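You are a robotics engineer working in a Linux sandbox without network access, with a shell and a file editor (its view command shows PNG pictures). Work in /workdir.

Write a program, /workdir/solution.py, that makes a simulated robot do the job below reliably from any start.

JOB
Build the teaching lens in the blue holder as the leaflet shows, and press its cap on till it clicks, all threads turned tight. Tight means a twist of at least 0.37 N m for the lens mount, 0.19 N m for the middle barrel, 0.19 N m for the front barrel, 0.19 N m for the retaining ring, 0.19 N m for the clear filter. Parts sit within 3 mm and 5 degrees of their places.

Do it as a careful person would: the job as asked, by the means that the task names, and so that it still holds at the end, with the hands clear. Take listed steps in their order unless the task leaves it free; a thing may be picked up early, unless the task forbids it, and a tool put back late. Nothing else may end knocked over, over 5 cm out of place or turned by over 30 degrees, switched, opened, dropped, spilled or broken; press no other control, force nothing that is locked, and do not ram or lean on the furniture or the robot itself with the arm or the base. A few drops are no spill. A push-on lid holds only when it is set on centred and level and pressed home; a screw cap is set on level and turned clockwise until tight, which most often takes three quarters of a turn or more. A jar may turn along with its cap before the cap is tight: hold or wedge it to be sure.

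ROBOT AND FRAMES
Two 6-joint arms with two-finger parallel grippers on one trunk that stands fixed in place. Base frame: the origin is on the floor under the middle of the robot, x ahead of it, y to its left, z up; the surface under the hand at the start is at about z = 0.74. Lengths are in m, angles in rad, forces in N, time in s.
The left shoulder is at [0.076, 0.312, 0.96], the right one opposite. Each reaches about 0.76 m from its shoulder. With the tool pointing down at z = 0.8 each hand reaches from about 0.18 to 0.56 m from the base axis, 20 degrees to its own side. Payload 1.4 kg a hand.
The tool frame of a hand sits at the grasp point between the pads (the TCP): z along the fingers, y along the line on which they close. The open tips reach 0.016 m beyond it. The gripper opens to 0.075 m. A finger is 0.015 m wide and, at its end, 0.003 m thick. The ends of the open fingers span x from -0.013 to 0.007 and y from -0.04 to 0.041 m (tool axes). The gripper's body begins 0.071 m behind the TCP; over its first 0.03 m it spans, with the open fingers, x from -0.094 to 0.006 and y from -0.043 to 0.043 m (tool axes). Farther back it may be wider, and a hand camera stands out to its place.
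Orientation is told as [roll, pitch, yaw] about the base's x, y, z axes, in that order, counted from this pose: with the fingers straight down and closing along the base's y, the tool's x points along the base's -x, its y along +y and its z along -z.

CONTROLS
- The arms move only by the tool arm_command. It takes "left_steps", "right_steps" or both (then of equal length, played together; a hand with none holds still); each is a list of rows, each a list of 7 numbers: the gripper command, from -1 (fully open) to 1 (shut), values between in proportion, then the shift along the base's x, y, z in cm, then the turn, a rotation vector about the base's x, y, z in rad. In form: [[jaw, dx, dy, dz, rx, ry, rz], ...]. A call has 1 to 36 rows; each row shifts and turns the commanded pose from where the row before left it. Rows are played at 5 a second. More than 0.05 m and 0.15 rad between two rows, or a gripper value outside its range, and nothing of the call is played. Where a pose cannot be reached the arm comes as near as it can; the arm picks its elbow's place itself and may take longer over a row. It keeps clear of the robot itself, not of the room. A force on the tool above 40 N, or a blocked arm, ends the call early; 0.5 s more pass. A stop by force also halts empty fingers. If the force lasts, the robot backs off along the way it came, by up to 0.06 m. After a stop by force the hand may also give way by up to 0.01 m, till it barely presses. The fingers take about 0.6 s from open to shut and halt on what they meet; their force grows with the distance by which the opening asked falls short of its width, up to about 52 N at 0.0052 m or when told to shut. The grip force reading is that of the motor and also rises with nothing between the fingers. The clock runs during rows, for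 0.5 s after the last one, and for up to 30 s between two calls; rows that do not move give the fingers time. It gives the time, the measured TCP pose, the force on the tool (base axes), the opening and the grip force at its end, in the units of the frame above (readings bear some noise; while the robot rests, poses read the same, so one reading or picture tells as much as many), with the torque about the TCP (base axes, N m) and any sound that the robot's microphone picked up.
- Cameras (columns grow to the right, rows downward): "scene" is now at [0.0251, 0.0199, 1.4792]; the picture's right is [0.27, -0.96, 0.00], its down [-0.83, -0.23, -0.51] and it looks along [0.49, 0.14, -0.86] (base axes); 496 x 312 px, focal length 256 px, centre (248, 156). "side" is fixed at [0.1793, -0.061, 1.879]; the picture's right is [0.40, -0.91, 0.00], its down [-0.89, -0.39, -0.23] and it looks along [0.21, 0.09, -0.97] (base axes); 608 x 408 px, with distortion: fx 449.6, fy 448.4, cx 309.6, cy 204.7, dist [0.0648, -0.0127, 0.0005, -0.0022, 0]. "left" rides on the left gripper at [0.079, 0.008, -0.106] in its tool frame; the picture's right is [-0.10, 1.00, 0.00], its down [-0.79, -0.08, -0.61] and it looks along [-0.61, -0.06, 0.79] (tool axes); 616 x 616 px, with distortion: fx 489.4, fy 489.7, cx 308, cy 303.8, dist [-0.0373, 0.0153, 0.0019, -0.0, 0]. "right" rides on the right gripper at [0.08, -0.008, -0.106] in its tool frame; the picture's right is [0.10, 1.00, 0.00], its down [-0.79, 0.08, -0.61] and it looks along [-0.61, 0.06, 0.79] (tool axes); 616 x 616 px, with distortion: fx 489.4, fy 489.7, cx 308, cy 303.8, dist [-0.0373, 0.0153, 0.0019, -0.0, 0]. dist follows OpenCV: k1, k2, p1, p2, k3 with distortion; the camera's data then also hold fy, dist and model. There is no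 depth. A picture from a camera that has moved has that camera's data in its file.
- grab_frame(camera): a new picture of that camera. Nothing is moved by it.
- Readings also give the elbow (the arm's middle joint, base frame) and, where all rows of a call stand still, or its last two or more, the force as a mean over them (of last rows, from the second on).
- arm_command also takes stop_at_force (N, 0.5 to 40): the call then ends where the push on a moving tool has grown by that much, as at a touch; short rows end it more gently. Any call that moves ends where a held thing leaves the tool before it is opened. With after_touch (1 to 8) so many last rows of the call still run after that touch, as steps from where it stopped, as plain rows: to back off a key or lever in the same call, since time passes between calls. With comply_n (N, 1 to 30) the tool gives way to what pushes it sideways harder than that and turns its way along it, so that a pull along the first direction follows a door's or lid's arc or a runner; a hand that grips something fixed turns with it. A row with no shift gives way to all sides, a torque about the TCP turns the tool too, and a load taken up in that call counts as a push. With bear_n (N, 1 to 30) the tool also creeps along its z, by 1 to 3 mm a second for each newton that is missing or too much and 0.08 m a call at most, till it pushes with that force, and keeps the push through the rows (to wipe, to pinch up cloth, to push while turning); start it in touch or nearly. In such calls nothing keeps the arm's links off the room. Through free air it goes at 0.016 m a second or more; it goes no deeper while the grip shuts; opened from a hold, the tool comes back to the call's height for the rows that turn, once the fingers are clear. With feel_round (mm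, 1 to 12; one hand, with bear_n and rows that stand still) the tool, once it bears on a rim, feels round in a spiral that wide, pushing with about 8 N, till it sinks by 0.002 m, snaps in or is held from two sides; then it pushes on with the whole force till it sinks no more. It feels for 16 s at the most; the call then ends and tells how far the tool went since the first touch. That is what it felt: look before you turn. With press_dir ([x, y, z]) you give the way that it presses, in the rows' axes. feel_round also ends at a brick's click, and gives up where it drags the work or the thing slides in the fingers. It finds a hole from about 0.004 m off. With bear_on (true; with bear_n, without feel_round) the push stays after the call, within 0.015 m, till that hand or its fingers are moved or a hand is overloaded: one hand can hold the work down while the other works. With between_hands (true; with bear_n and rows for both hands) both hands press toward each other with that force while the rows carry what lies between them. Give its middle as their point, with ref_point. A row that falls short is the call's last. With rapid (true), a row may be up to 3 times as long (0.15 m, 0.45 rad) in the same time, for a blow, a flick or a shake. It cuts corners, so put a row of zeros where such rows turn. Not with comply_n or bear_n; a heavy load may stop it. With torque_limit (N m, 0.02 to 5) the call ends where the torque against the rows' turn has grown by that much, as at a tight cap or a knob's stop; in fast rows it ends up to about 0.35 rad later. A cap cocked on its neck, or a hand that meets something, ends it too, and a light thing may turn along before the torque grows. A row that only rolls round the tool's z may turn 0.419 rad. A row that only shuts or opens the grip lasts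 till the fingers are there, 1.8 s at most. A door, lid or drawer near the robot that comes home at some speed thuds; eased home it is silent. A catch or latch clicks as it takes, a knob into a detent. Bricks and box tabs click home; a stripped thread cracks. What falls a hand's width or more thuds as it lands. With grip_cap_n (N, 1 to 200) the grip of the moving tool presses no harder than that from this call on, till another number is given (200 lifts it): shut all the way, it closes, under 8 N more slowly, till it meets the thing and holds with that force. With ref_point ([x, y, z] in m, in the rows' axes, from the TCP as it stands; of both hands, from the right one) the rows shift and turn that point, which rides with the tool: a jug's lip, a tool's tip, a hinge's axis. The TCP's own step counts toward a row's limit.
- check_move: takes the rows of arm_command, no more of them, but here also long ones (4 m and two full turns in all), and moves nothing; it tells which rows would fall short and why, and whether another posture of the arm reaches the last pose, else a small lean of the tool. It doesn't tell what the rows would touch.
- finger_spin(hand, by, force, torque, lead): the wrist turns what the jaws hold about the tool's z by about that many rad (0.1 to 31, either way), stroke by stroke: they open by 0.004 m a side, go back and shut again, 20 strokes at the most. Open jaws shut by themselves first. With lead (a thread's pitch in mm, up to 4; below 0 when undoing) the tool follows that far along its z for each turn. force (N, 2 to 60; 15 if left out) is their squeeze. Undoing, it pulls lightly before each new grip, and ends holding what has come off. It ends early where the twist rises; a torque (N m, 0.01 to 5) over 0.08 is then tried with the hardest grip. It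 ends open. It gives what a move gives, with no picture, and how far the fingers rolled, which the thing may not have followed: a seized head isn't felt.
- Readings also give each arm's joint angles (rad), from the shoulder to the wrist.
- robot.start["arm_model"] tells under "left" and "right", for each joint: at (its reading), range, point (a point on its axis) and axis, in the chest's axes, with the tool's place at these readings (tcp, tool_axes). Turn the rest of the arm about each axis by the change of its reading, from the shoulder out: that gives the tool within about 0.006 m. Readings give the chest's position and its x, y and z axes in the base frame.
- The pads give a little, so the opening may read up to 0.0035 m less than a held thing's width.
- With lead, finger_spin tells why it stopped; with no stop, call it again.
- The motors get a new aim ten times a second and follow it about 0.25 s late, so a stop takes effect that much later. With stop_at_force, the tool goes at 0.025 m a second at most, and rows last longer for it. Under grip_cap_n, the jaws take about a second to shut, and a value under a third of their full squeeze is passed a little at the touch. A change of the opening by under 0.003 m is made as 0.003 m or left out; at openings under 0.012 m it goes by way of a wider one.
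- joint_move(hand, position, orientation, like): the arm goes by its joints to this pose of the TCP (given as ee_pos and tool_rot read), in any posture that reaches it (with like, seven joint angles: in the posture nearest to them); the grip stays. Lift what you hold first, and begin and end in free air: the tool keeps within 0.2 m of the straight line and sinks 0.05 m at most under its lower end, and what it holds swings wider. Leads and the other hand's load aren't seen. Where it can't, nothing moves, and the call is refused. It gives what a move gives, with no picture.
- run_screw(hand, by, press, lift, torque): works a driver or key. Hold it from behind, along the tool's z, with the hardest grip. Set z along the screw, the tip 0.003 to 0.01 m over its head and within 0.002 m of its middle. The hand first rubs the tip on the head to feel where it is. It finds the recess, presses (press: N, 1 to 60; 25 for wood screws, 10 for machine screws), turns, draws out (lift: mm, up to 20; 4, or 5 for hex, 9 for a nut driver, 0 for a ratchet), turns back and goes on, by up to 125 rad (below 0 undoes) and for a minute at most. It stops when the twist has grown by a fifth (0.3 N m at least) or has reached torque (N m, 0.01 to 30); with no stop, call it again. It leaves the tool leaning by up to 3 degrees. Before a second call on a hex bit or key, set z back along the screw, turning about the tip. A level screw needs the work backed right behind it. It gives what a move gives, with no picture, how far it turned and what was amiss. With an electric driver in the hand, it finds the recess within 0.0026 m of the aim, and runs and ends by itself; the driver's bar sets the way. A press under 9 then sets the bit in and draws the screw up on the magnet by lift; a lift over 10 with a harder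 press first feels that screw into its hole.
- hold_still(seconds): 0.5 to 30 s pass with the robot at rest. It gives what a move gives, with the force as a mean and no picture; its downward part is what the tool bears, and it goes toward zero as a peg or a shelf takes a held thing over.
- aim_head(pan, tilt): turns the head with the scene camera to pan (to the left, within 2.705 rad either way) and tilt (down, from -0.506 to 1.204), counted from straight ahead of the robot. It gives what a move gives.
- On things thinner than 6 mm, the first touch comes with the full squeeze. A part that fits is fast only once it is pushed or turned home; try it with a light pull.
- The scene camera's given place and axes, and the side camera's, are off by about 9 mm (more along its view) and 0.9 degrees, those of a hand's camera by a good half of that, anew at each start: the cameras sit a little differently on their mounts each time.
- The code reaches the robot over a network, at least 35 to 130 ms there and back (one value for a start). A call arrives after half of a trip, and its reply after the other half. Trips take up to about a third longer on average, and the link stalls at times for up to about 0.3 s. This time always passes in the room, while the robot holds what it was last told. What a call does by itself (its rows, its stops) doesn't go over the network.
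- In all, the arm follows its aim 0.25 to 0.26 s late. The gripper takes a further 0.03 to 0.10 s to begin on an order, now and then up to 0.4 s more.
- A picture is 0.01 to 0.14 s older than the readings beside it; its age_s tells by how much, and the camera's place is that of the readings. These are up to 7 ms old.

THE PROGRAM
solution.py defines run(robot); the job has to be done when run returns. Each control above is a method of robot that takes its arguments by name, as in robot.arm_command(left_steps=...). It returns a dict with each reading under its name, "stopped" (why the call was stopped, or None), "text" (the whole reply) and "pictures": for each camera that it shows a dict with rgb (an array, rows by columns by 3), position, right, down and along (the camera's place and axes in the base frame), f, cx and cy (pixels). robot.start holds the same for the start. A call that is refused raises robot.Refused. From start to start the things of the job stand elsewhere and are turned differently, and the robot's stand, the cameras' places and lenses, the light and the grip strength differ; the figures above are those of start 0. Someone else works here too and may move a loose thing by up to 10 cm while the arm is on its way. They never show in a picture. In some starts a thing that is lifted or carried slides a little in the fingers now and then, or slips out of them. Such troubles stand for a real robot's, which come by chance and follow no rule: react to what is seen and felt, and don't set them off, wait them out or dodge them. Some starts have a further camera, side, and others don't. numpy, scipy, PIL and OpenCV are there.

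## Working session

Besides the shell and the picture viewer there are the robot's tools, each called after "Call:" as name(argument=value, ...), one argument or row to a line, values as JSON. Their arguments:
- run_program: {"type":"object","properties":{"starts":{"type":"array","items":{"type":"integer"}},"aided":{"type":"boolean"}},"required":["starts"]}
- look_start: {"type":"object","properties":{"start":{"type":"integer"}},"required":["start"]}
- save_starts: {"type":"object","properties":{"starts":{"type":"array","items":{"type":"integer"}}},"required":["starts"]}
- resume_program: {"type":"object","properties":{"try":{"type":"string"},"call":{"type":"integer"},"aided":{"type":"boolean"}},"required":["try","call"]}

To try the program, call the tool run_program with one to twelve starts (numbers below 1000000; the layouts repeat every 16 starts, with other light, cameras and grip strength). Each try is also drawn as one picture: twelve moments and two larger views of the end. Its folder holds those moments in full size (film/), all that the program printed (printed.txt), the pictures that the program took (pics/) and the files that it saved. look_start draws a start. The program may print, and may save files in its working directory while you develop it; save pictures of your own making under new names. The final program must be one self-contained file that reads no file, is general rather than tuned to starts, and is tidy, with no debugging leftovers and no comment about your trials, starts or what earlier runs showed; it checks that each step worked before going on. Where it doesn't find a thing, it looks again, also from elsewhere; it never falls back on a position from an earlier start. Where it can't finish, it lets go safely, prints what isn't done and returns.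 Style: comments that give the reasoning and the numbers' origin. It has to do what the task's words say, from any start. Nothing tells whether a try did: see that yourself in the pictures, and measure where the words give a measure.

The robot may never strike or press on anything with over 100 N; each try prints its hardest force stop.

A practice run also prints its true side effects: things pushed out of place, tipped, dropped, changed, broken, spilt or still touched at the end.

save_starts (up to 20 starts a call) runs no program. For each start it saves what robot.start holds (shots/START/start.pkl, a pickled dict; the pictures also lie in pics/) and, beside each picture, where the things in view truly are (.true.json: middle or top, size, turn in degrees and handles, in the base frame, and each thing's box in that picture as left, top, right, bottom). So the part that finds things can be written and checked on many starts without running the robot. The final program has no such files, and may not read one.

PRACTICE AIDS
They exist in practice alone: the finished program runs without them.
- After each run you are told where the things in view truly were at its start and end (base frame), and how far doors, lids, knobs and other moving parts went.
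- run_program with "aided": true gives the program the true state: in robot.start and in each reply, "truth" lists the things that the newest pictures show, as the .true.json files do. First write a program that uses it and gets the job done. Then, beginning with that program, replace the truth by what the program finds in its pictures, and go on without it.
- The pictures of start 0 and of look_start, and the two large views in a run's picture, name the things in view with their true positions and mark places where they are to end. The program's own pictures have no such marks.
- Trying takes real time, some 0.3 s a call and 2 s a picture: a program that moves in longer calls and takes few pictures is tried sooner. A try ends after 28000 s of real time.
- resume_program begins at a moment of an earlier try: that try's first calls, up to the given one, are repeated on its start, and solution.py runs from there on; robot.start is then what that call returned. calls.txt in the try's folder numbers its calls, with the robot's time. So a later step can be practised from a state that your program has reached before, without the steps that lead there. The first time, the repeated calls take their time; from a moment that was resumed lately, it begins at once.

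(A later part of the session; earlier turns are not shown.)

```bash
cd /workdir; cat src/i_righter.py src/j_handler.py
```

```text
# ----------------------------------------------------------------------------------------------
# Setting a fallen part upright
# ----------------------------------------------------------------------------------------------

QUARTER = math.pi / 2
# With its pads 14 mm above the table, the hand can lean this far back and forward and still keep its
# rail and its camera 8 mm above it: just a quarter turn.
LEAN_BACK, LEAN_FORWARD = -0.68, -0.68 + QUARTER


def pitched(yaw, quarters):
    """The axis of a part that a hand of this yaw has tipped forward by so many quarter turns."""
    return turn(yaw) @ rot([0, -quarters * QUARTER, 0]) @ UP


class Hold:
    """A way to grip a part across its axis: the pad's height along that axis and the radius it meets.
    quarters tells how the part stands when the hand has this tilt."""

    def __init__(self, part, quarters, tilt):
        shape = part.shape
        self.part, self.radius = part, max(part.wall, shape.radius)
        if quarters == 0:
            self.z, self.radius = part.tip + tip_depth(tilt), part.wall
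        elif abs(quarters) == 2:  # The flanges are all within 14 mm of the foot.
            self.z = min(shape.height - 0.003, 0.014) - tip_depth(tilt)
        else:
            self.z = shape.rings[shape.rings[:, 1].argmax(), 2:].mean() * MM

    def pose(self, foot, axis, yaw, tilt):
        R = aim(yaw, tilt)
        return foot + axis * self.z - R @ PAD, R

    def pose_at(self, spot, yaw, quarters, tilt):
        axis = pitched(yaw, quarters)
        return self.pose(resting(self.part.shape, spot, axis), axis, yaw, tilt)


def quarter_turn(part, start, end):
    """The hold and the hand's two tilts that tip a part from start to end (in quarter turns)."""
    first, last = (LEAN_BACK, LEAN_FORWARD) if end > start else (LEAN_FORWARD, LEAN_BACK)
    return Hold(part, *((start, first) if start % 2 == 0 else (end, last))), first, last


class Righter(Planner):
    def fit_resting(self, hand, view, part, foot, axis):
        """(fit, foot, axis) of a part that rests within 15 mm of this pose, or None."""
        eye, axes, _ = self.rig.camera(hand.side, view.q)
        reach = int(0.015 * view.f[0] / norm(foot - eye))
        fit = find(part.whole, view, (foot - eye) @ axes, axis @ axes, reach, 0.0, leeway(axis))
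        if fit is None:
            return None
        # The distance is taken from the table, which is known better than the picture tells it.
        ray, axis = axes @ (fit.foot + fit.axis * part.shape.height / 2), axes @ fit.axis
        middle = eye + ray * (TABLE + middle_height(part.shape, axis) - eye[2]) / ray[2]
        return fit, resting(part.shape, middle, axis), axis

    def examine(self, part, place):
        """Foot and axis of the part at this place, or None if it isn't there. Some parts look nearly
        the same from both ends, so close views from three sides add up their evidence."""
        self.loose.pop(part, None)
        hand, attitudes = self.hand_for(place), resting_axes(part.shape)
        found = [[] for _ in attitudes]
        for swing in (0.7, 0, -0.7):
            if self.go_to_see(hand, place, swing, 0.2, 0.23):
                view = self.picture(hand)
                self.look(hand, view)
                for fits, axis in zip(found, attitudes):
                    fits += filter(None, [self.fit_resting(hand, view, part, resting(part.shape, place, axis), axis)])
        say('  examine', part.name, place, [round(sum(f.evidence for f, _, _ in fits)) for fits in found])  # DEV
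        best = max(found, key=lambda fits: sum(fit.evidence for fit, _, _ in fits))
        _, foot, axis = max(best, key=lambda pose: pose[0].score, default=(None, None, None))
        say('  best', found.index(best), [round(f.score, 2) for f, _, _ in best], foot, axis); truly(self, part.name)  # DEV
        if sum(fit.score > 0.45 and norm(other - foot) < 0.01 for fit, other, _ in best) < 2:
            return None
        return foot, axis

    def locate(self, hand, part, foot, axis):
        """The foot and axis of a part near where it is expected, from where the hand is."""
        view = self.picture(hand)
        self.look(hand, view)
        self.block_hand(hand, view)
        found = self.fit_resting(hand, view, part, foot, axis)
        say('  locate', part.name, found and ('%.2f' % found[0].score, ((found[1] - foot) * 1e3).round(1), found[2].round(2))); truly(self, part.name)  # DEV
        if found is None or found[0].score < 0.4:
            raise Trouble(f"the {part.name} does not lie as expected")
        return found[1:]

    def hold_gap(self, hand, hold, pose, posts):
        """The room for a hold, with the fingers open and shut."""
        return min(self.grip_gap(hand, *pose, opening, posts) for opening in (jaw_gap(hold.radius), 2 * hold.radius))

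    def fallen_grips(self, part, foot, axis):
        """(hand, yaw, tilt, quarters) of each hand's roomiest grip on a fallen part, the best first."""
        grips, posts = [], self.posts([part])
        for hand in self.hands.values():
            if abs(axis[2]) > 0.7:
                ways = [(bearing(hand.side, foot) + swing, 2 * int(axis[2] < 0)) for swing in np.arange(-1.5, 1.51, 0.3)]
            else:
                ways = [(math.atan2(-q * axis[1], -q * axis[0]), q) for q in (1, -1)]
            options = []
            for yaw, quarters in ways:
                for tilt in np.arange(LEAN_BACK + 0.1, LEAN_FORWARD + 0.01, 0.1):
                    hold = Hold(part, quarters, tilt)
                    gap = self.hold_gap(hand, hold, hold.pose(foot, axis, yaw, tilt), posts)
                    if gap > 0.002:
                        options.append((min(gap, 0.012) - 0.003 * abs(tilt - 0.3), yaw, tilt, quarters))
            if options:
                grips.append((*max(options), hand.side))
        return [(self.hands[side], *grip) for _, *grip, side in sorted(grips, reverse=True)]

    def turning_spot(self, hand, part, place, steps):
        """The nearest spot, with a yaw, where the hand has room for these quarter turns."""
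        posts, spots = self.posts([part]), []
        for reach in (0.28, 0.31, 0.34, 0.37, 0.4):
            for angle in np.arange(-0.9, 0.91, 0.1):
                spot = np.r_[shoulder(hand.side)[:2], TABLE] + heading(angle) * reach
                room = gap_to_posts(np.array([[*spot, part.shape.radius]]), posts)
                if room > 0.025 and spot[0] > 0.28 and -0.45 < spot[1] < 0.6:
                    spots.append((norm(spot - place) + 4 * max(0.0, 0.06 - room), tuple(spot)))

        def has_room(spot, yaw, start, end):
            hold, first, last = quarter_turn(part, start, end)
            a, b = hold.pose_at(spot, yaw, start, first), hold.pose_at(spot, yaw, end, last)
            return all(self.hold_gap(hand, hold, pose, posts) > 0.008 for pose in [a, b] + line(*a, *b, 1.0, 0.15))

        for _, spot in sorted(spots):
            for yaw in bearing(hand.side, spot) + np.array([0.6, -0.6, 0.9, -0.9, 1.2, -1.2]):
                if all(has_room(np.array(spot), yaw, *step) for step in steps):
                    return np.array(spot), yaw
        return None

    def grip_fallen(self, hand, hold, foot, axis, yaw, tilt):
        """Shuts the fingers, which stand open about the part, after a last look at it."""
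        part = hold.part
        foot, axis = self.locate(hand, part, foot, axis)
        hand.settle(*hold.pose(foot, axis, yaw, tilt), within=0.0007)
        hand.grip(part, foot, axis=axis, radius=hold.radius)

    def lay_down(self, hand, p, R):
        """Brings the held part down till it bears lightly on the table, and lets go."""
        hand.go(p + UP * 0.005, R)
        hand.settle(p + UP * 0.005, R, within=0.0008, tries=2)
        hand.move([(p, R)] * 3, push=1.5)
        hand.bias = np.zeros(6)
        hand.set_jaws(jaw_gap(hand.load.shape.radius))
        hand.load = None

    def tip_over(self, hand, part, spot, yaw, start, end):
        """Swings the open fingers about the part, grips it, and tips it by a quarter turn."""
        hold, first, last = quarter_turn(part, start, end)
        axis = pitched(yaw, start)
        p, R = hold.pose_at(spot, yaw, start, first)
        now, axes = hand.pose()
        hand.move(line(now + UP * 0.004, axes, p + UP * 0.004, R, 0.012, 0.08) + [(p + UP * 0.004, R)])
        if start % 2:
            axis = max(resting_axes(part.shape, math.atan2(axis[1], axis[0])), key=axis.dot)
        self.grip_fallen(hand, hold, resting(part.shape, spot, axis), axis, yaw, first)
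        # On the way round, the part's rim swings down by less than its radius.
        lift = UP * part.shape.radius * 0.8
        p, R = hand.pose()
        goal, axes = hold.pose_at(spot, yaw, end, last)
        hand.move([(p + lift, R)] * 2 + line(p + lift, R, goal + lift / 2, axes, 0.012, 0.08))
        self.lay_down(hand, goal, axes)

    def bring(self, hand, part, foot, axis, yaw, tilt, quarters, spot, new_yaw):
        """Carries a part to a spot as it lies, and leaves the open fingers about it."""
        hold = Hold(part, quarters, tilt)
        hand.jaw = jaw_command(jaw_gap(hold.radius))
        p, R = hold.pose(foot, axis, yaw, tilt)
        rise = UP * clear_height(hand.side, p, R)
        self.travel(hand, p + rise, R)
        foot, axis = self.locate(hand, part, foot, axis)
        p = hold.pose(foot, axis, yaw, tilt)[0]
        hand.settle(p + rise, R, within=0.001, tries=2)
        hand.go(p + UP * 0.004, R)
        self.grip_fallen(hand, hold, foot, axis, yaw, tilt)
        hand.go(hand.pose()[0] + rise, R, step=0.02)
        p, R = hold.pose_at(spot, new_yaw, quarters, tilt)
        self.travel(hand, p + rise, R)
        self.lay_down(hand, p, R)

    def set_right(self, part, foot, axis, goal=0):
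        """Stands a fallen part on its foot, by quarter turns at a free spot. Whatever comes of it, the
        part is left to be looked for anew where the hand last had it."""
        for hand, yaw, tilt, quarters in self.fallen_grips(part, foot, axis):
            way = 1 if goal > quarters else -1
            steps = [(q, q + way) for q in range(quarters, goal, way)]
            found = self.turning_spot(hand, part, foot, steps)
            if found:
                break
        else:
            raise DeadEnd(f"the {part.name} lies where it can't be set right")
        say('set right', part.name, hand.side, np.round([yaw, tilt, quarters], 2), found)  # DEV
        try:
            self.bring(hand, part, foot, axis, yaw, tilt, quarters, *found)
            for step in steps:
                self.tip_over(hand, part, *found, *step)
        finally:
            p, R = hand.pose()
            self.lose(part, p + R @ PAD)
            hand.load, hand.bias = None, np.zeros(6)
            hand.set_jaws(jaw_gap(part.shape.radius))
            hand.go(p + UP * max(0.0, FLOOR + 0.02 - lowest(hand_balls(hand.side, p, R, WIDE_OPEN))), R, step=0.02)
        return hand, found[0]  # DEV


# ----------------------------------------------------------------------------------------------
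# Finding, taking up and setting down the parts
# ----------------------------------------------------------------------------------------------

# Places to look at. From 0.34 m a picture covers about 0.4 by 0.3 m.
STATIONS = [np.array([x, y, TABLE]) for i, y in enumerate((0.2, 0.4, 0.6, 0.02, -0.18, -0.4))
            for x in (0.32, 0.47, 0.62)[::(-1) ** (i + 1)]]
# Swing, tilt and distance of views of the holder that differ enough to tell the joints' errors apart.
CALIBRATION_VIEWS = [(0, -0.1, 0.33), (0.6, 0.1, 0.28), (-0.6, -0.1, 0.28), (-0.5, 0.4, 0.26), (0.1, 0.3, 0.22)]


class Handler(Righter):
    def blue_places(self):
        """Places of the blue patches in the work area as the head camera sees it, largest first."""
        for pan in (0.2, -0.4, 0.7):
            self.call("aim_head", pan=pan, tilt=1.0)
            view = View(self.call("grab_frame", camera="scene")["pictures"]["scene"])
            red, green, blue = np.moveaxis(view.rgb.astype(int), 2, 0)
            _, _, stats, centres = cv2.connectedComponentsWithStats(((blue - red > 35) & (blue - green > 15)).astype(np.uint8))
            eye, axes = view.given
            for i in np.argsort(-stats[1:, cv2.CC_STAT_AREA])[:3] + 1:
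                ray = axes @ view.rays(centres[i])[0]
                place = eye + ray * (TABLE + 0.015 - eye[2]) / ray[2]
                if in_work_area(place):
                    yield np.r_[place[:2], TABLE]

    def calibrate(self, hand):
        """Learns an arm's errors afresh from views of the holder, which can't be mistaken for anything
        else. False unless all views but one at most agree."""
        rig, found = self.rig, []
        rig.forget(hand.side)
        for swing, tilt, distance in CALIBRATION_VIEWS:
            if self.go_to_see(hand, rig.place(HOLDER), swing, tilt, distance):
                view = self.picture(hand)
                if not found:
                    rig.reset(rig.first[hand.side] + rig.MOUNT, *measure_mount(hand.side, [view]))
                seen = self.look(hand, view, only=[HOLDER])
                found.append(bool(seen))
                if seen:
                    self.look(hand, view, seen)
        return any(found) and found.count(False) < 2

    def survey(self):
        """Finds the holder and all parts, and calibrates both arms on the way."""
        left, right = self.hands.values()
        for hand in (left, right):
            hand.move(line(*hand.pose(), *PARK[hand.side], 0.04, 0.12))
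        for place in self.blue_places():
            self.rig.put(HOLDER, place, 0.015)
            if self.calibrate(left):
                break
        else:
            raise Trouble("the holder was not found")
        for hand in (left, right):
            if hand is right and not self.calibrate(right):
                self.calibrate(right)
            for target in STATIONS:
                if hand is self.hand_for(target) and self.go_to_see(hand, target):
                    self.scan(hand)

    def is_sure(self, part):
        return part in self.loose and self.loose[part].sure

    def confirm(self, part, lenient=False):
        """Looks from several sides at the place where the part is thought to be. If lenient, a poor
        fit will do that shows in all of them."""
        hand = self.hand_for(self.rig.place(part))
        for swing, tilt in ((0.5, 0.1), (-0.5, 0.1), (0, -0.3)):
            if self.go_to_see(hand, self.rig.place(part), swing, tilt, 0.27):
                self.scan(hand)
            if self.is_sure(part) or part not in self.loose:
                break
        else:
            self.loose[part].sure = lenient and len(self.loose[part].eyes) > 2
        return self.is_sure(part)

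    def stand_up(self, part, place):
        """Sets the part at this place on its foot if need be. False if it isn't there."""
        pose = self.examine(part, place)
        if pose and pose[1][2] > 0.7:
            self.note_standing(part, pose[0], 0.004)
        elif pose:
            self.set_right(part, *pose)
        return pose is not None

    def search_from(self, hand, part, lenient):
        """Looks for a part, standing or fallen, from where the hand is, and follows up what shows."""
        self.loose.pop(part, None)
        view = self.picture(hand)
        seen = self.scan(hand, view)
        self.block_hand(hand, view)
        for thing, fit in seen.items():
            if thing is not part:
                view.block(hull_points(self.shape_of(thing), fit.foot, fit.axis), 3)
        eye, axes, _ = self.rig.camera(hand.side, view.q)
        if part in self.loose and self.confirm(part, lenient):
            return True
        fits = [fit for _, fit in sightings([part], view, (eye, axes), fallen=True) if fit.score > 0.48]
        fit = max(fits, key=lambda fit: fit.evidence, default=None)
        say('  fallen?', [('%.2f' % f.score, (eye + axes @ f.foot).round(3).tolist()) for f in fits])  # DEV
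        return fit is not None and self.stand_up(part, eye + axes @ (fit.foot + fit.axis * part.shape.height / 2))

    def search(self, part):
        """Looks for a part where it was last seen, then everywhere, then from other sides."""
        last = self.rig.place(part)
        say('search', part.name, last, part in self.loose and self.loose[part].score)  # DEV
        if in_work_area(last) and self.confirm(part):
            return
        stations = sorted(STATIONS, key=lambda station: norm(station - last))
        stations.sort(key=lambda station, first=self.hand_for(stations[0]): self.hand_for(station) is not first)
        for sweep, view in enumerate(((0, 0.0, 0.3), (0.7, -0.2, 0.27), (-0.7, 0.1, 0.27))):
            for target in [last] * in_work_area(last) + stations:
                hand = self.hand_for(target)
                if self.go_to_see(hand, target, *view) and self.search_from(hand, part, lenient=sweep == 2):
                    return
        self.loose.pop(part, None)
        raise DeadEnd(f"the {part.name} was not found")

    def take_stock(self):
        """Makes sure of every part that is left: each is also an obstacle, and only when all are
        accounted for can none have been taken for a similar one."""
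        for _ in range(2 * len(KIT)):
            unsure = [part for part in KIT if part not in self.built and not self.is_sure(part)]
            dropped = [part for part in KIT if part not in self.built and part in self.dropped]
            if unsure:
                self.search(min(unsure, key=lambda part: part not in self.loose))
            elif dropped:
                self.stand_up(dropped[0], self.rig.place(dropped[0]))
            else:
                return
        raise Trouble("the parts could not all be made out")

    def pick(self, hand, part, yaw, tilt):
        """Takes the part up. False if things turn out not to stand as the grip was planned for."""
        rig, planned = self.rig, self.rig.place(part)
        hand.jaw = jaw_command(jaw_gap(part.wall))
        p, R = grip_pose(part, planned, yaw, tilt)
        p = p + UP * clear_height(hand.side, p, R)
        for distance in np.arange(0.16, 0.24, 0.01):
            pose = self.viewpoint(hand, planned + UP * part.shape.height / 2, yaw, tilt, distance)
            if hand.reaches(*pose) and self.travel_gap(hand, *pose) > 0.016:
                p = pose[0]
                break
        self.travel(hand, p, R)
        if part not in self.scan(hand):
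            self.loose[part] = Record()
            return False
        p, R = grip_pose(part, rig.place(part), yaw, tilt)
        if (norm(rig.place(part) - planned) > 0.006
                or self.grip_gap(hand, p, R, jaw_gap(part.wall), self.posts([part])) < 0.0015):
            return False
        above = p + UP * clear_height(hand.side, p, R)
        self.travel(hand, above, R)
        hand.go(p + UP * 0.004, R)
        if part not in self.look(hand):
            hand.go(above, R)
            return False
        hand.take(part, rig.place(part), yaw, tilt)
        del self.loose[part]
        p, R = hand.pose()
        hand.go(np.r_[p[:2], above[2]], R, step=0.02)
        self.measure_load(hand, self.picture(hand))
        return True

    def lower(self, hand, base, yaw, entry):
        """Lowers the held part along the vertical through base till it rests; returns the height of
        its foot. Above the height entry, where it is still free, its drift is steered against. A
        push of a few newtons tells resting on something from the joints' sticking."""
        least, stalls = 1.0, 0
        for step in range(50):
            miss = hand.held()[0] - base
            say('    foot', (miss * 1e3).round(1))  # DEV
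            stalls = stalls + 1 if miss[2] > least - 0.0007 else 0
            if stalls == 4:
                break
            least = min(least, miss[2])
            if step and not stalls and miss[2] > entry - 0.002:
                hand.bias[:2] -= 0.6 * miss[:2]
            hand.bias[2] = 0
            pose = hand.pose_to_hold(base + UP * (miss[2] - (0.002 if stalls else 0.004)), yaw)
            hand.move([pose] * 2, push=stalls and 1 + 0.7 * stalls)
        return miss[2]

    def set_down(self, hand, spot, yaw):
        part = hand.load
        p, R = hand.pose_to_hold(spot, yaw)
        rise = clear_height(hand.side, p, R)
        self.travel(hand, p + UP * rise, R)
        view = self.picture(hand)
        self.measure_load(hand, view)
        self.scan(hand, view)
        hand.go(*hand.pose_to_hold(spot + UP * 0.012, yaw))
        if self.lower(hand, spot, yaw, 0.0) > 0.005:
            raise Trouble(f"something is in the way of the {part.name}")
        self.note_standing(part, hand.held()[0], 0.002)
        hand.let_go()
        p, R = hand.pose()
        hand.go(p + UP * rise, R, step=0.02)
        self.look(hand)

    def relay(self, part, away_from=None):
        """Moves a part to a free spot that is handy for the left arm. False if there is no way to."""
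        for _, yaw, tilt, side in self.relay_grips(part, self.posts([part])):
            hand = self.hands[side]
            if self.free_spot(hand, part, tilt, away_from):
                say('relay', part.name, side, '%.2f %.2f' % (yaw, tilt))  # DEV
                if self.pick(hand, part, yaw, tilt):
                    self.put_aside(hand, away_from)
                return True
        return False

    def put_aside(self, hand, away_from=None):
        R = hand.pose_to_hold(np.zeros(3), 0.0)[1]
        spot = self.free_spot(hand, hand.load, math.acos(-R[2, 2]), away_from)
        if spot is None:
            raise Trouble(f"no room to set the {hand.load.name} down")
        self.set_down(hand, *spot)

    def make_room(self):
        """Moves away, while that can still be done, the parts that the growing lens would shut in."""
        for part in KIT[len(self.built) + 1:]:
            for _ in range(3):
                self.take_stock()
                if norm(self.rig.place(part) - self.rig.place(HOLDER)) > 0.3:
                    break
                posts = self.posts(KIT[:KIT.index(part) + 1], lens_height(part))
                if any(self.best_grip(hand, part, self.rig.place(part), RELAY_TILTS, posts, 0.006)
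                       for hand in self.hands.values()) or not self.relay(part):
                    break

    def fetch(self, part):
        """Gets the part into the left hand: as it stands, else by way of a free spot, else after
        moving a neighbour that is in the way."""
        left = self.hands["left"]
        for _ in range(10):
            self.take_stock()
            foot = self.rig.place(part)
            grip = self.best_grip(left, part, foot, self.building_tilts(part), self.posts([part]))
            say('fetch', part.name, foot, grip and np.round(grip, 2))  # DEV
            if grip:
                if self.pick(left, part, *grip[1:]):
                    return
            elif not self.relay(part):
                near = sorted(set(self.loose) - {part}, key=lambda other: norm(self.rig.place(other) - foot))
                if not any(self.relay_grips(part, self.posts([part, other])) and self.relay(other, foot)
                           for other in near[:3]):
                    break
        raise Trouble(f"the {part.name} could not be taken")
```

```bash
cd /workdir; cat src/k_job.py dev/devtools.py dev/z1.py
```

```text
# ----------------------------------------------------------------------------------------------
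# Building the lens
# ----------------------------------------------------------------------------------------------

class Job(Handler):
    turned = 0.0  # how far the current part has been screwed in
    fastened = False  # whether it has been felt to be tight or heard to click

    def look_at_work(self, hand):
        """One picture shows both the held part and the lens, so their offset is free of the arm's errors."""
        view = self.picture(hand)
        self.measure_load(hand, view)
        self.look(hand, view)
        say('    held', ((hand.held()[0] - self.rig.place(HOLDER)) * 1e3).round(1)); truly(self, hand.load.name)  # DEV

    def approach(self, hand, yaw):
        """Carries the part low, where a fall does little harm, till it is near a lens that has grown tall."""
        foot, base = hand.held()[0], self.rig.place(HOLDER)
        way = (foot - base) * [1, 1, 0]
        if self.stack.height > foot[2] - TABLE:
            for distance in np.arange(0.1, norm(way) - 0.04, 0.03):
                pose = hand.pose_to_hold(base + way / norm(way) * distance + UP * (FLOOR + 0.014 - TABLE), yaw)
                if self.travel_gap(hand, *pose) > 0.018 and len(self.route(hand, hand.pose(), pose) or ()) == 1:
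                    self.travel(hand, *pose)
                    return

    def insert(self, hand):
        """Brings the held part down onto its seat, or onto the start of its thread."""
        part, rig = hand.load, self.rig
        yaw = bearing(hand.side, rig.place(HOLDER)) + (0.6 if part.fit == "thread" else 0)
        above = max(self.stack.height, FLOOR - TABLE) + 0.014
        self.approach(hand, yaw)
        self.travel(hand, *hand.pose_to_hold(rig.place(HOLDER) + UP * above, yaw))
        if not part.soft:  # In the light grip, a part that meets a rim would swivel and wedge.
            hand.set_jaws(0)
        self.look_at_work(hand)
        if hand.tip_height() < part.tip - 0.003:
            raise Trouble(f"the {part.name} is held too low")
        for _ in range(3):
            for _ in range(3):
                p, R = hand.pose_to_hold(rig.place(HOLDER) + UP * (self.stack.height + 0.007), yaw)
                hand.go(p, R)
                hand.settle(p, R, hand.grasp[0], tries=2)
                self.look_at_work(hand)
                if norm((hand.held()[0] - rig.place(HOLDER))[:2]) < 0.0015:
                    break
            checkpoint(self, 'hover ' + part.name)  # DEV
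            base = rig.place(HOLDER)
            for radius in (0.002, 0.004, 0.006, None):
                z = self.lower(hand, base, yaw, part.entry)
                if z < part.rest + 0.0025:
                    return
                if radius:  # It stands on a rim: rub it round in a small circle till it finds the bore.
                    circle = [base + UP * (z - 0.002) + heading(a) * radius for a in np.linspace(0, 2 * math.pi, 10)]
                    hand.move([hand.pose_to_hold(foot, yaw) for foot in circle], push=2.0)
            self.look_at_work(hand)
            hand.bias = np.zeros(6)
        raise Trouble(f"the {part.name} does not go in")

    def swung(self, p, R, angle, step):
        """Poses that turn a pose about the lens's axis."""
        base, n = self.rig.place(HOLDER), max(1, math.ceil(abs(angle) / step))
        turns = [turn(angle * k / n) for k in range(1, n + 1)]
        return [(base + T @ (p - base), T @ R) for T in turns]

    def swing_range(self, hand, part, tilt):
        """The yaws between which the hand can turn a part on the lens."""
        base = self.rig.place(HOLDER)
        ends = []
        for step in (-0.1, 0.1):
            yaw = bearing(hand.side, base)
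            for _ in range(12):
                if not hand.reaches(*grip_pose(part, base + UP * (part.rest + 0.003), yaw + step, tilt), 0.6):
                    break
                yaw += step
            ends.append(yaw)
        return ends

    def foot_on_thread(self, part):
        done = np.clip(self.turned / (part.turns * 2 * math.pi), 0, 1)
        return self.rig.place(HOLDER) + UP * (part.rest + done * (part.seat - part.rest))

    def regrip(self, hand, part, yaw, tilt):
        """Lets go, swings the open fingers round to this yaw and grips again."""
        hand.let_go()
        foot, now = self.foot_on_thread(part), yaw_of(hand.pose()[1])
        p, R = grip_pose(part, foot + UP * 0.002, now, tilt)
        hand.move([(p, R)] + self.swung(p, R, yaw - now, 0.14))
        hand.settle(*grip_pose(part, foot, yaw, tilt), within=0.0008)
        hand.grip(part, foot, firm=True)

    def screw(self, hand, part):
        """Turns the part in, stroke by stroke, and tightens it. One that jams long before its
        thread's end has gone on askew and is taken off again."""
        tilt, thread = self.building_tilts(part)[0], part.turns * 2 * math.pi
        low, high = self.swing_range(hand, part, tilt)
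        while self.turned < thread + 5:
            # A firmer push on the first stroke makes the thread catch.
            stopped = self.stroke(hand, low, push=1.0 if self.turned else 3.0, torque_limit=0.4)
            if stopped or hand.read("ft_torque")[2] > 0.25:
                self.regrip(hand, part, (low + high) / 2 + 0.3, tilt)
                if self.tighten(hand, part):
                    if self.turned > 0.7 * thread:
                        self.fastened = True
                        return
                    break
            self.regrip(hand, part, high, tilt)
        self.turned = min(self.turned, thread)
        while self.turned > -0.5:
            self.regrip(hand, part, low, tilt)
            self.stroke(hand, high)
        self.turned = 0.0
        raise Trouble(f"the thread of the {part.name} does not run")

    def stroke(self, hand, yaw, **options):
        """Turns the held part about the lens's axis to this yaw. Returns why it stopped short, or None."""
        p, R = hand.pose()
        hand.bias[2:] = 0
        stopped = hand.play(self.swung(p, R, yaw - yaw_of(R), 0.1), **options)
        self.turned += yaw_of(R) - yaw_of(hand.pose()[1])
        say('    turned %.2f' % self.turned, ((hand.held()[0] - self.rig.place(HOLDER)) * 1e3).round(1))  # DEV
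        return stopped

    def tighten(self, hand, part):
        """Twists in small steps up to 0.2 N m more than is asked (the reading is good to 0.05 N m,
        and the fingers slip only at over 1 N m). False if the part just turns on."""
        for pose in self.swung(*hand.pose(), -0.6, 0.03):
            hand.move([pose] * 3, push=1.0)
            if hand.read("ft_torque")[2] > max(part.torque + 0.2, 0.5):
                return True
        self.turned += 0.6
        return False

    def press(self, hand):
        """Presses the cap harder and harder till it snaps home; push fits take 30 N at the most."""
        p, R = hand.pose()
        for force in np.arange(5.0, 33.0, 3.0):
            hand.move([(p, R)] * 3, push=force)
            say('    press', force, ((hand.held()[0] - self.rig.place(HOLDER)) * 1e3).round(1))  # DEV
            if "snap" in self.heard or "click" in self.heard:
                self.fastened = True
                return
        raise Trouble("the cap does not click")

    def is_seated(self, part, found):
        return (found is not None and found[1] < 0.07
                and norm(found[0] - self.rig.place(HOLDER) - UP * part.seat) < 0.0025)

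    def inspect(self, hand, part):
        """Lifts the open hand off the lens and looks for the part there, from up to three sides unless
        it shows seated. Returns its foot and lean, or None."""
        (p, R), found = hand.pose(), None
        p[2] = max(p[2], TABLE + max(self.stack.height, part.rest + part.shape.height) + 0.035, 0.82)
        hand.bias = np.zeros(6)
        hand.go(p, R, step=0.015)
        for swing in (None, 0.5, -0.5):
            if swing:
                pose = self.swung(p, R, bearing(hand.side, p) + swing - yaw_of(R), 9.0)[-1]
                hand.go(*pose)
            view = self.picture(hand)
            self.look(hand, view)
            truly(self, part.name)  # DEV
            found = self.place_on_lens(hand, view, part) or found
            if self.is_seated(part, found):
                break
        return found

    def retake(self, hand, part, foot):
        """Grips a part that stands on the lens, from the hand's place above it."""
        yaw, tilt = bearing(hand.side, foot), self.building_tilts(part)[0]
        p, R = grip_pose(part, foot, yaw, tilt)
        hand.jaw = jaw_command(jaw_gap(part.wall))
        hand.go(np.r_[p[:2], max(hand.pose()[0][2], p[2] + part.shape.height)], R)
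        hand.go(p + UP * 0.004, R)
        hand.take(part, foot, yaw, tilt)

    def recover(self, part):
        """After a mishap: lifts the hands clear and sets down what they still hold, unless it is fast
        on the lens. Returns the foot and lean of the current part if it has stayed on the lens."""
        found = None
        for hand in self.hands.values():
            load, (p, R) = hand.load, hand.pose()
            foot = hand.held()[0] if load else p
            over_lens = norm((foot - self.rig.place(HOLDER))[:2]) < 0.04
            hand.bias = np.zeros(6)
            if load and not (self.turned or self.fastened):
                rise = max(FLOOR, TABLE + self.stack.height * over_lens) + 0.014 - foot[2]
                hand.play(line(p, R, p + UP * max(rise, 0.0), R, 0.01, 0.1))
                if self.holds(hand):
                    self.put_aside(hand)
                    continue
                self.lose(load, foot)
                truly(self, load.name)  # DEV
            elif not over_lens:
                hand.play(line(p, R, np.r_[p[:2], max(p[2], FLOOR + 0.03)], R, 0.01, 0.1))
            hand.load = None
            hand.set_jaws(WIDE_OPEN)
            if over_lens and hand.side == "left" and part not in self.loose:
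                found = self.inspect(hand, part)
        if self.turned and found is None:
            return self.foot_on_thread(part), 0.0
        return found

    def holds(self, hand):
        try:
            self.measure_load(hand, self.picture(hand))
        except Trouble:
            return False
        return True

    def fit(self, part, found):
        """Fits the part, from the table or from where it was found on the lens."""
        hand = self.hands["left"]
        if found is None:
            self.make_room()
            self.fetch(part)
        else:
            self.retake(hand, part, found[0])
        if not self.turned:
            self.heard = ""
            self.insert(hand)
        else:
            hand.set_jaws(0)
        if part.fit == "thread":
            self.screw(hand, part)
        elif part.fit == "snap":
            self.press(hand)
        hand.let_go()
        return self.inspect(hand, part)

    def add(self, part):
        """Tries until the part is in place. A loose part that has been felt to reach its seat counts
        as seated unless a picture shows otherwise."""
        self.turned, self.fastened = 0.0, False
        found, mishap = None, False
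        for _ in range(12):
            try:
                found = self.recover(part) if mishap else self.fit(part, found)
            except Trouble as trouble:
                print(f"Trouble: {trouble}")
                say('TROUBLE', trouble, [(h.load.name, h.held()[0]) for h in self.hands.values() if h.load])  # DEV
                mishap = True
                continue
            if self.fastened or part.fit == "loose" and (self.is_seated(part, found) or not (found or mishap)):
                self.built.append(part)
                self.stack = self.stack.carrying(part.shape, part.seat)
                checkpoint(self, 'built ' + part.name)  # DEV
                return
            mishap = False
        raise DeadEnd(f"the {part.name} could not be fitted")

    def build(self):
        if self.loose or self.built: self.survey = lambda: None  # DEV
        self.survey()
        checkpoint(self, 'surveyed')  # DEV
        for part in KIT[len(self.built):]:
            self.add(part)
        self.travel(self.hands["left"], *PARK["left"])
        say('DONE')  # DEV

    def give_up(self):
        """Leaves things safe as far as that can be done: nothing in the fingers, the hands aside."""
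        steps = [lambda: self.recover(KIT[min(len(self.built), len(KIT) - 1)])]
        steps += [lambda hand=hand: self.travel(hand, *PARK[hand.side]) for hand in self.hands.values()]
        for step in steps:
            try:
                step()
            except (Trouble, DeadEnd, self.robot.Refused) as trouble:
                print(f"Could not clear away: {trouble}")


def run(robot):
    job = Job(robot)
    try:
        job.build()
    except (Trouble, DeadEnd, robot.Refused) as trouble:
        print(f"Stopped: {trouble}")
        job.give_up()
    missing = [part.name for part in KIT if part not in job.built]
    print("Not fitted: " + ", ".join(missing) if missing else "The lens is built and its cap has clicked.")


# ---- development only
import pickle, traceback, time, sys
np.set_printoptions(precision=4, suppress=True, linewidth=200)


def say(*a):
    with open('say.txt', 'a') as f:
        print(*a, file=f)


class Recorder:
    def __init__(s, robot, n=0):
        s.r = robot; s.start = robot.start; s.Refused = robot.Refused; s.n = n; s.log = []; s.truth = {}; s.job = None; s.wall = {}; s.t0 = time.time()
        s.std = set(robot.start) | {h + x for h in SIDES for x in ('_mean force', " joints allow a turn about the tool's z of")} | {'truth'}
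        s.note(robot.start)

    def note(s, r):
        for t in r.get('truth') or []:
            s.truth[t['name']] = t

    def __getattr__(s, name):
        def f(**k):
            t0 = time.time(); r = getattr(s.r, name)(**k); s.n += 1; s.note(r); s.wall[name] = s.wall.get(name, 0) + time.time() - t0
            e = dict(n=s.n, name=name, k=k, r={a: b for a, b in r.items() if a not in ('pictures', 'text')})
            if name == 'grab_frame':
                e['state'] = freeze(s.job); say('#%d picture' % s.n, k['camera'])
            elif name == 'arm_command':
                h = 'left' if 'left_steps' in k else 'right'; e['cmd0'] = s.job.hands[h].command
                p, R = s.job.rig.tool(h, np.array(r[h + '_joint angles'])[[0, 1, 3, 4, 5, 6]])
                say('#%d t=%.0f %s rows %d' % (s.n, r['clock'], h[0], len(k[h + '_steps'])), 'p', p, 'yaw %.2f' % yaw_of(R), 'F', r.get(h + '_mean force') or r[h + '_force'], 'T', r[h + '_ft_torque'],
                    'op', r[h + '_opening'], r[h + '_finger_force'], {a: b for a, b in k.items() if 'steps' not in a} or '', r['stopped'] or '', {a: b for a, b in r.items() if a not in s.std} or '')
            s.log.append(e)
            return r
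        return f

    def save(s):
        pickle.dump(s.log, open('log.pkl', 'wb')); say('TIME wall %.0f cpu %.0f' % (time.time() - s.t0, time.process_time()), {k: round(v) for k, v in s.wall.items()})


def freeze(job):
    ix = lambda p: None if p is None else THINGS.index(p)
    d = {k: v for k, v in job.__dict__.items() if k not in ("robot", "hands", "rig", "stack", "last", "survey")}
    import io
    class P(pickle.Pickler):
        def persistent_id(s, o): return ('part', THINGS.index(o)) if isinstance(o, Part) else ('record', pickle.dumps(o.__dict__)) if isinstance(o, Record) else None
    b = io.BytesIO()
    P(b).dump(dict(job=d, rig=job.rig.__dict__, stack=job.stack.__dict__, last={a: v for a, v in job.last.items() if a not in ('pictures', 'text')},
                   hands={h: {k: v for k, v in x.__dict__.items() if k not in ('job', 'rig')} for h, x in job.hands.items()}))
    return b.getvalue()


def thaw(job, data):
    import io
    class U(pickle.Unpickler):
        def persistent_load(s, i):
            if i[0] == 'part': return THINGS[i[1]]
            r = Record(); r.__dict__.update(pickle.loads(i[1])); return r
    d = U(io.BytesIO(data)).load()
    job.__dict__.update(d['job']); job.rig.__dict__.update(d['rig'])
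    for h in SIDES: job.hands[h].__dict__.update(d['hands'][h])
    job.stack = HOLDER.shape
    for p in job.built: job.stack = job.stack.carrying(p.shape, p.seat)
    return d


def checkpoint(job, tag):
    rec = job.robot
    pickle.dump((freeze(job), rec.truth), open('state_%d.pkl' % rec.n, 'wb')); say('== CHECKPOINT', rec.n, tag)


def truly(job, *names):
    for n in names:
        t = job.robot.truth.get(n)
        if t: say('  TRUTH', n, t['centre'], 'foot', t['foot_top_z'], 'yaw', t['yaw'], 'tilt', t['tilt'])


def harness(robot, body, resume=None):
    rec = Recorder(robot, resume[1] if resume else 0); job = Job(rec); rec.job = job
    if resume:
        try:
            data, truth = pickle.load(open('/workdir/runs/%s/state_%d.pkl' % resume, 'rb'))
        except FileNotFoundError:
            data, truth = next(e['state'] for e in pickle.load(open('/workdir/runs/%s/log.pkl' % resume[0], 'rb')) if e['n'] == resume[1]), {}
        thaw(job, data); rec.truth = truth
        if 'clock' not in robot.start:
            job.last = thaw(job, data)['last']; rec.std |= set(job.last)
    try:
        body(job)
    except Exception:
        say('ERROR', ' < '.join('%s:%d' % (f.name, f.lineno) for f in traceback.extract_tb(sys.exc_info()[2])[:0:-1]), repr(sys.exc_info()[1])); print(traceback.format_exc().strip().split('\n')[-1][:200])
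    finally:
        rec.save()
def true_pose(job, part):
    t = job.robot.truth[part.name]; say('  RAW', {k: v for k, v in t.items() if k != 'box'})
    return t


def photos(job, hand, target, tag):
    say('== PHOTOS', tag)
    for sw, t, d in ((0, -0.3, 0.2), (0.7, 0.1, 0.2), (-0.7, 0.3, 0.2), (0, 0.5, 0.21), (0, 0, 0.3)):
        hand.jaw = -1.0
        for tilt in np.arange(t, 0.75, 0.1):
            pose = job.viewpoint(hand, target + UP * 0.015, bearing(hand.side, target) + sw, tilt, d)
            if hand.reaches(*pose) and job.travel_gap(hand, *pose) > 0.022 and job.route(hand, hand.pose(), pose):
                job.travel(hand, *pose); job.look(hand); break


def body(job):
    job.survey(); job.take_stock(); checkpoint(job, 'surveyed')
    c = np.array(job.robot.truth['lens mount']['centre'])
    k = min(range(16), key=lambda k: norm(np.array(pickle.load(open('/workdir/dev/lay%d.pkl' % k, 'rb'))[0]['lens mount']['centre']) - c))
    part = KIT[{14: 9, 13: 5, 12: 10, 15: 11}.get(k, k)]; say('PART', part.name)
    hand, spot = job.set_right(part, job.rig.place(part), UP, goal=2)
    photos(job, hand, spot, 'inverted'); t = true_pose(job, part); checkpoint(job, 'inverted')
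    if t['tilt'] > 170:
        hand, spot = job.set_right(part, np.r_[t['centre'][:2], TABLE + part.shape.height], -UP, goal=1)
        photos(job, hand, spot, 'lying'); t = true_pose(job, part); checkpoint(job, 'lying')


def run(robot):
    harness(robot, body, RESUME)
```

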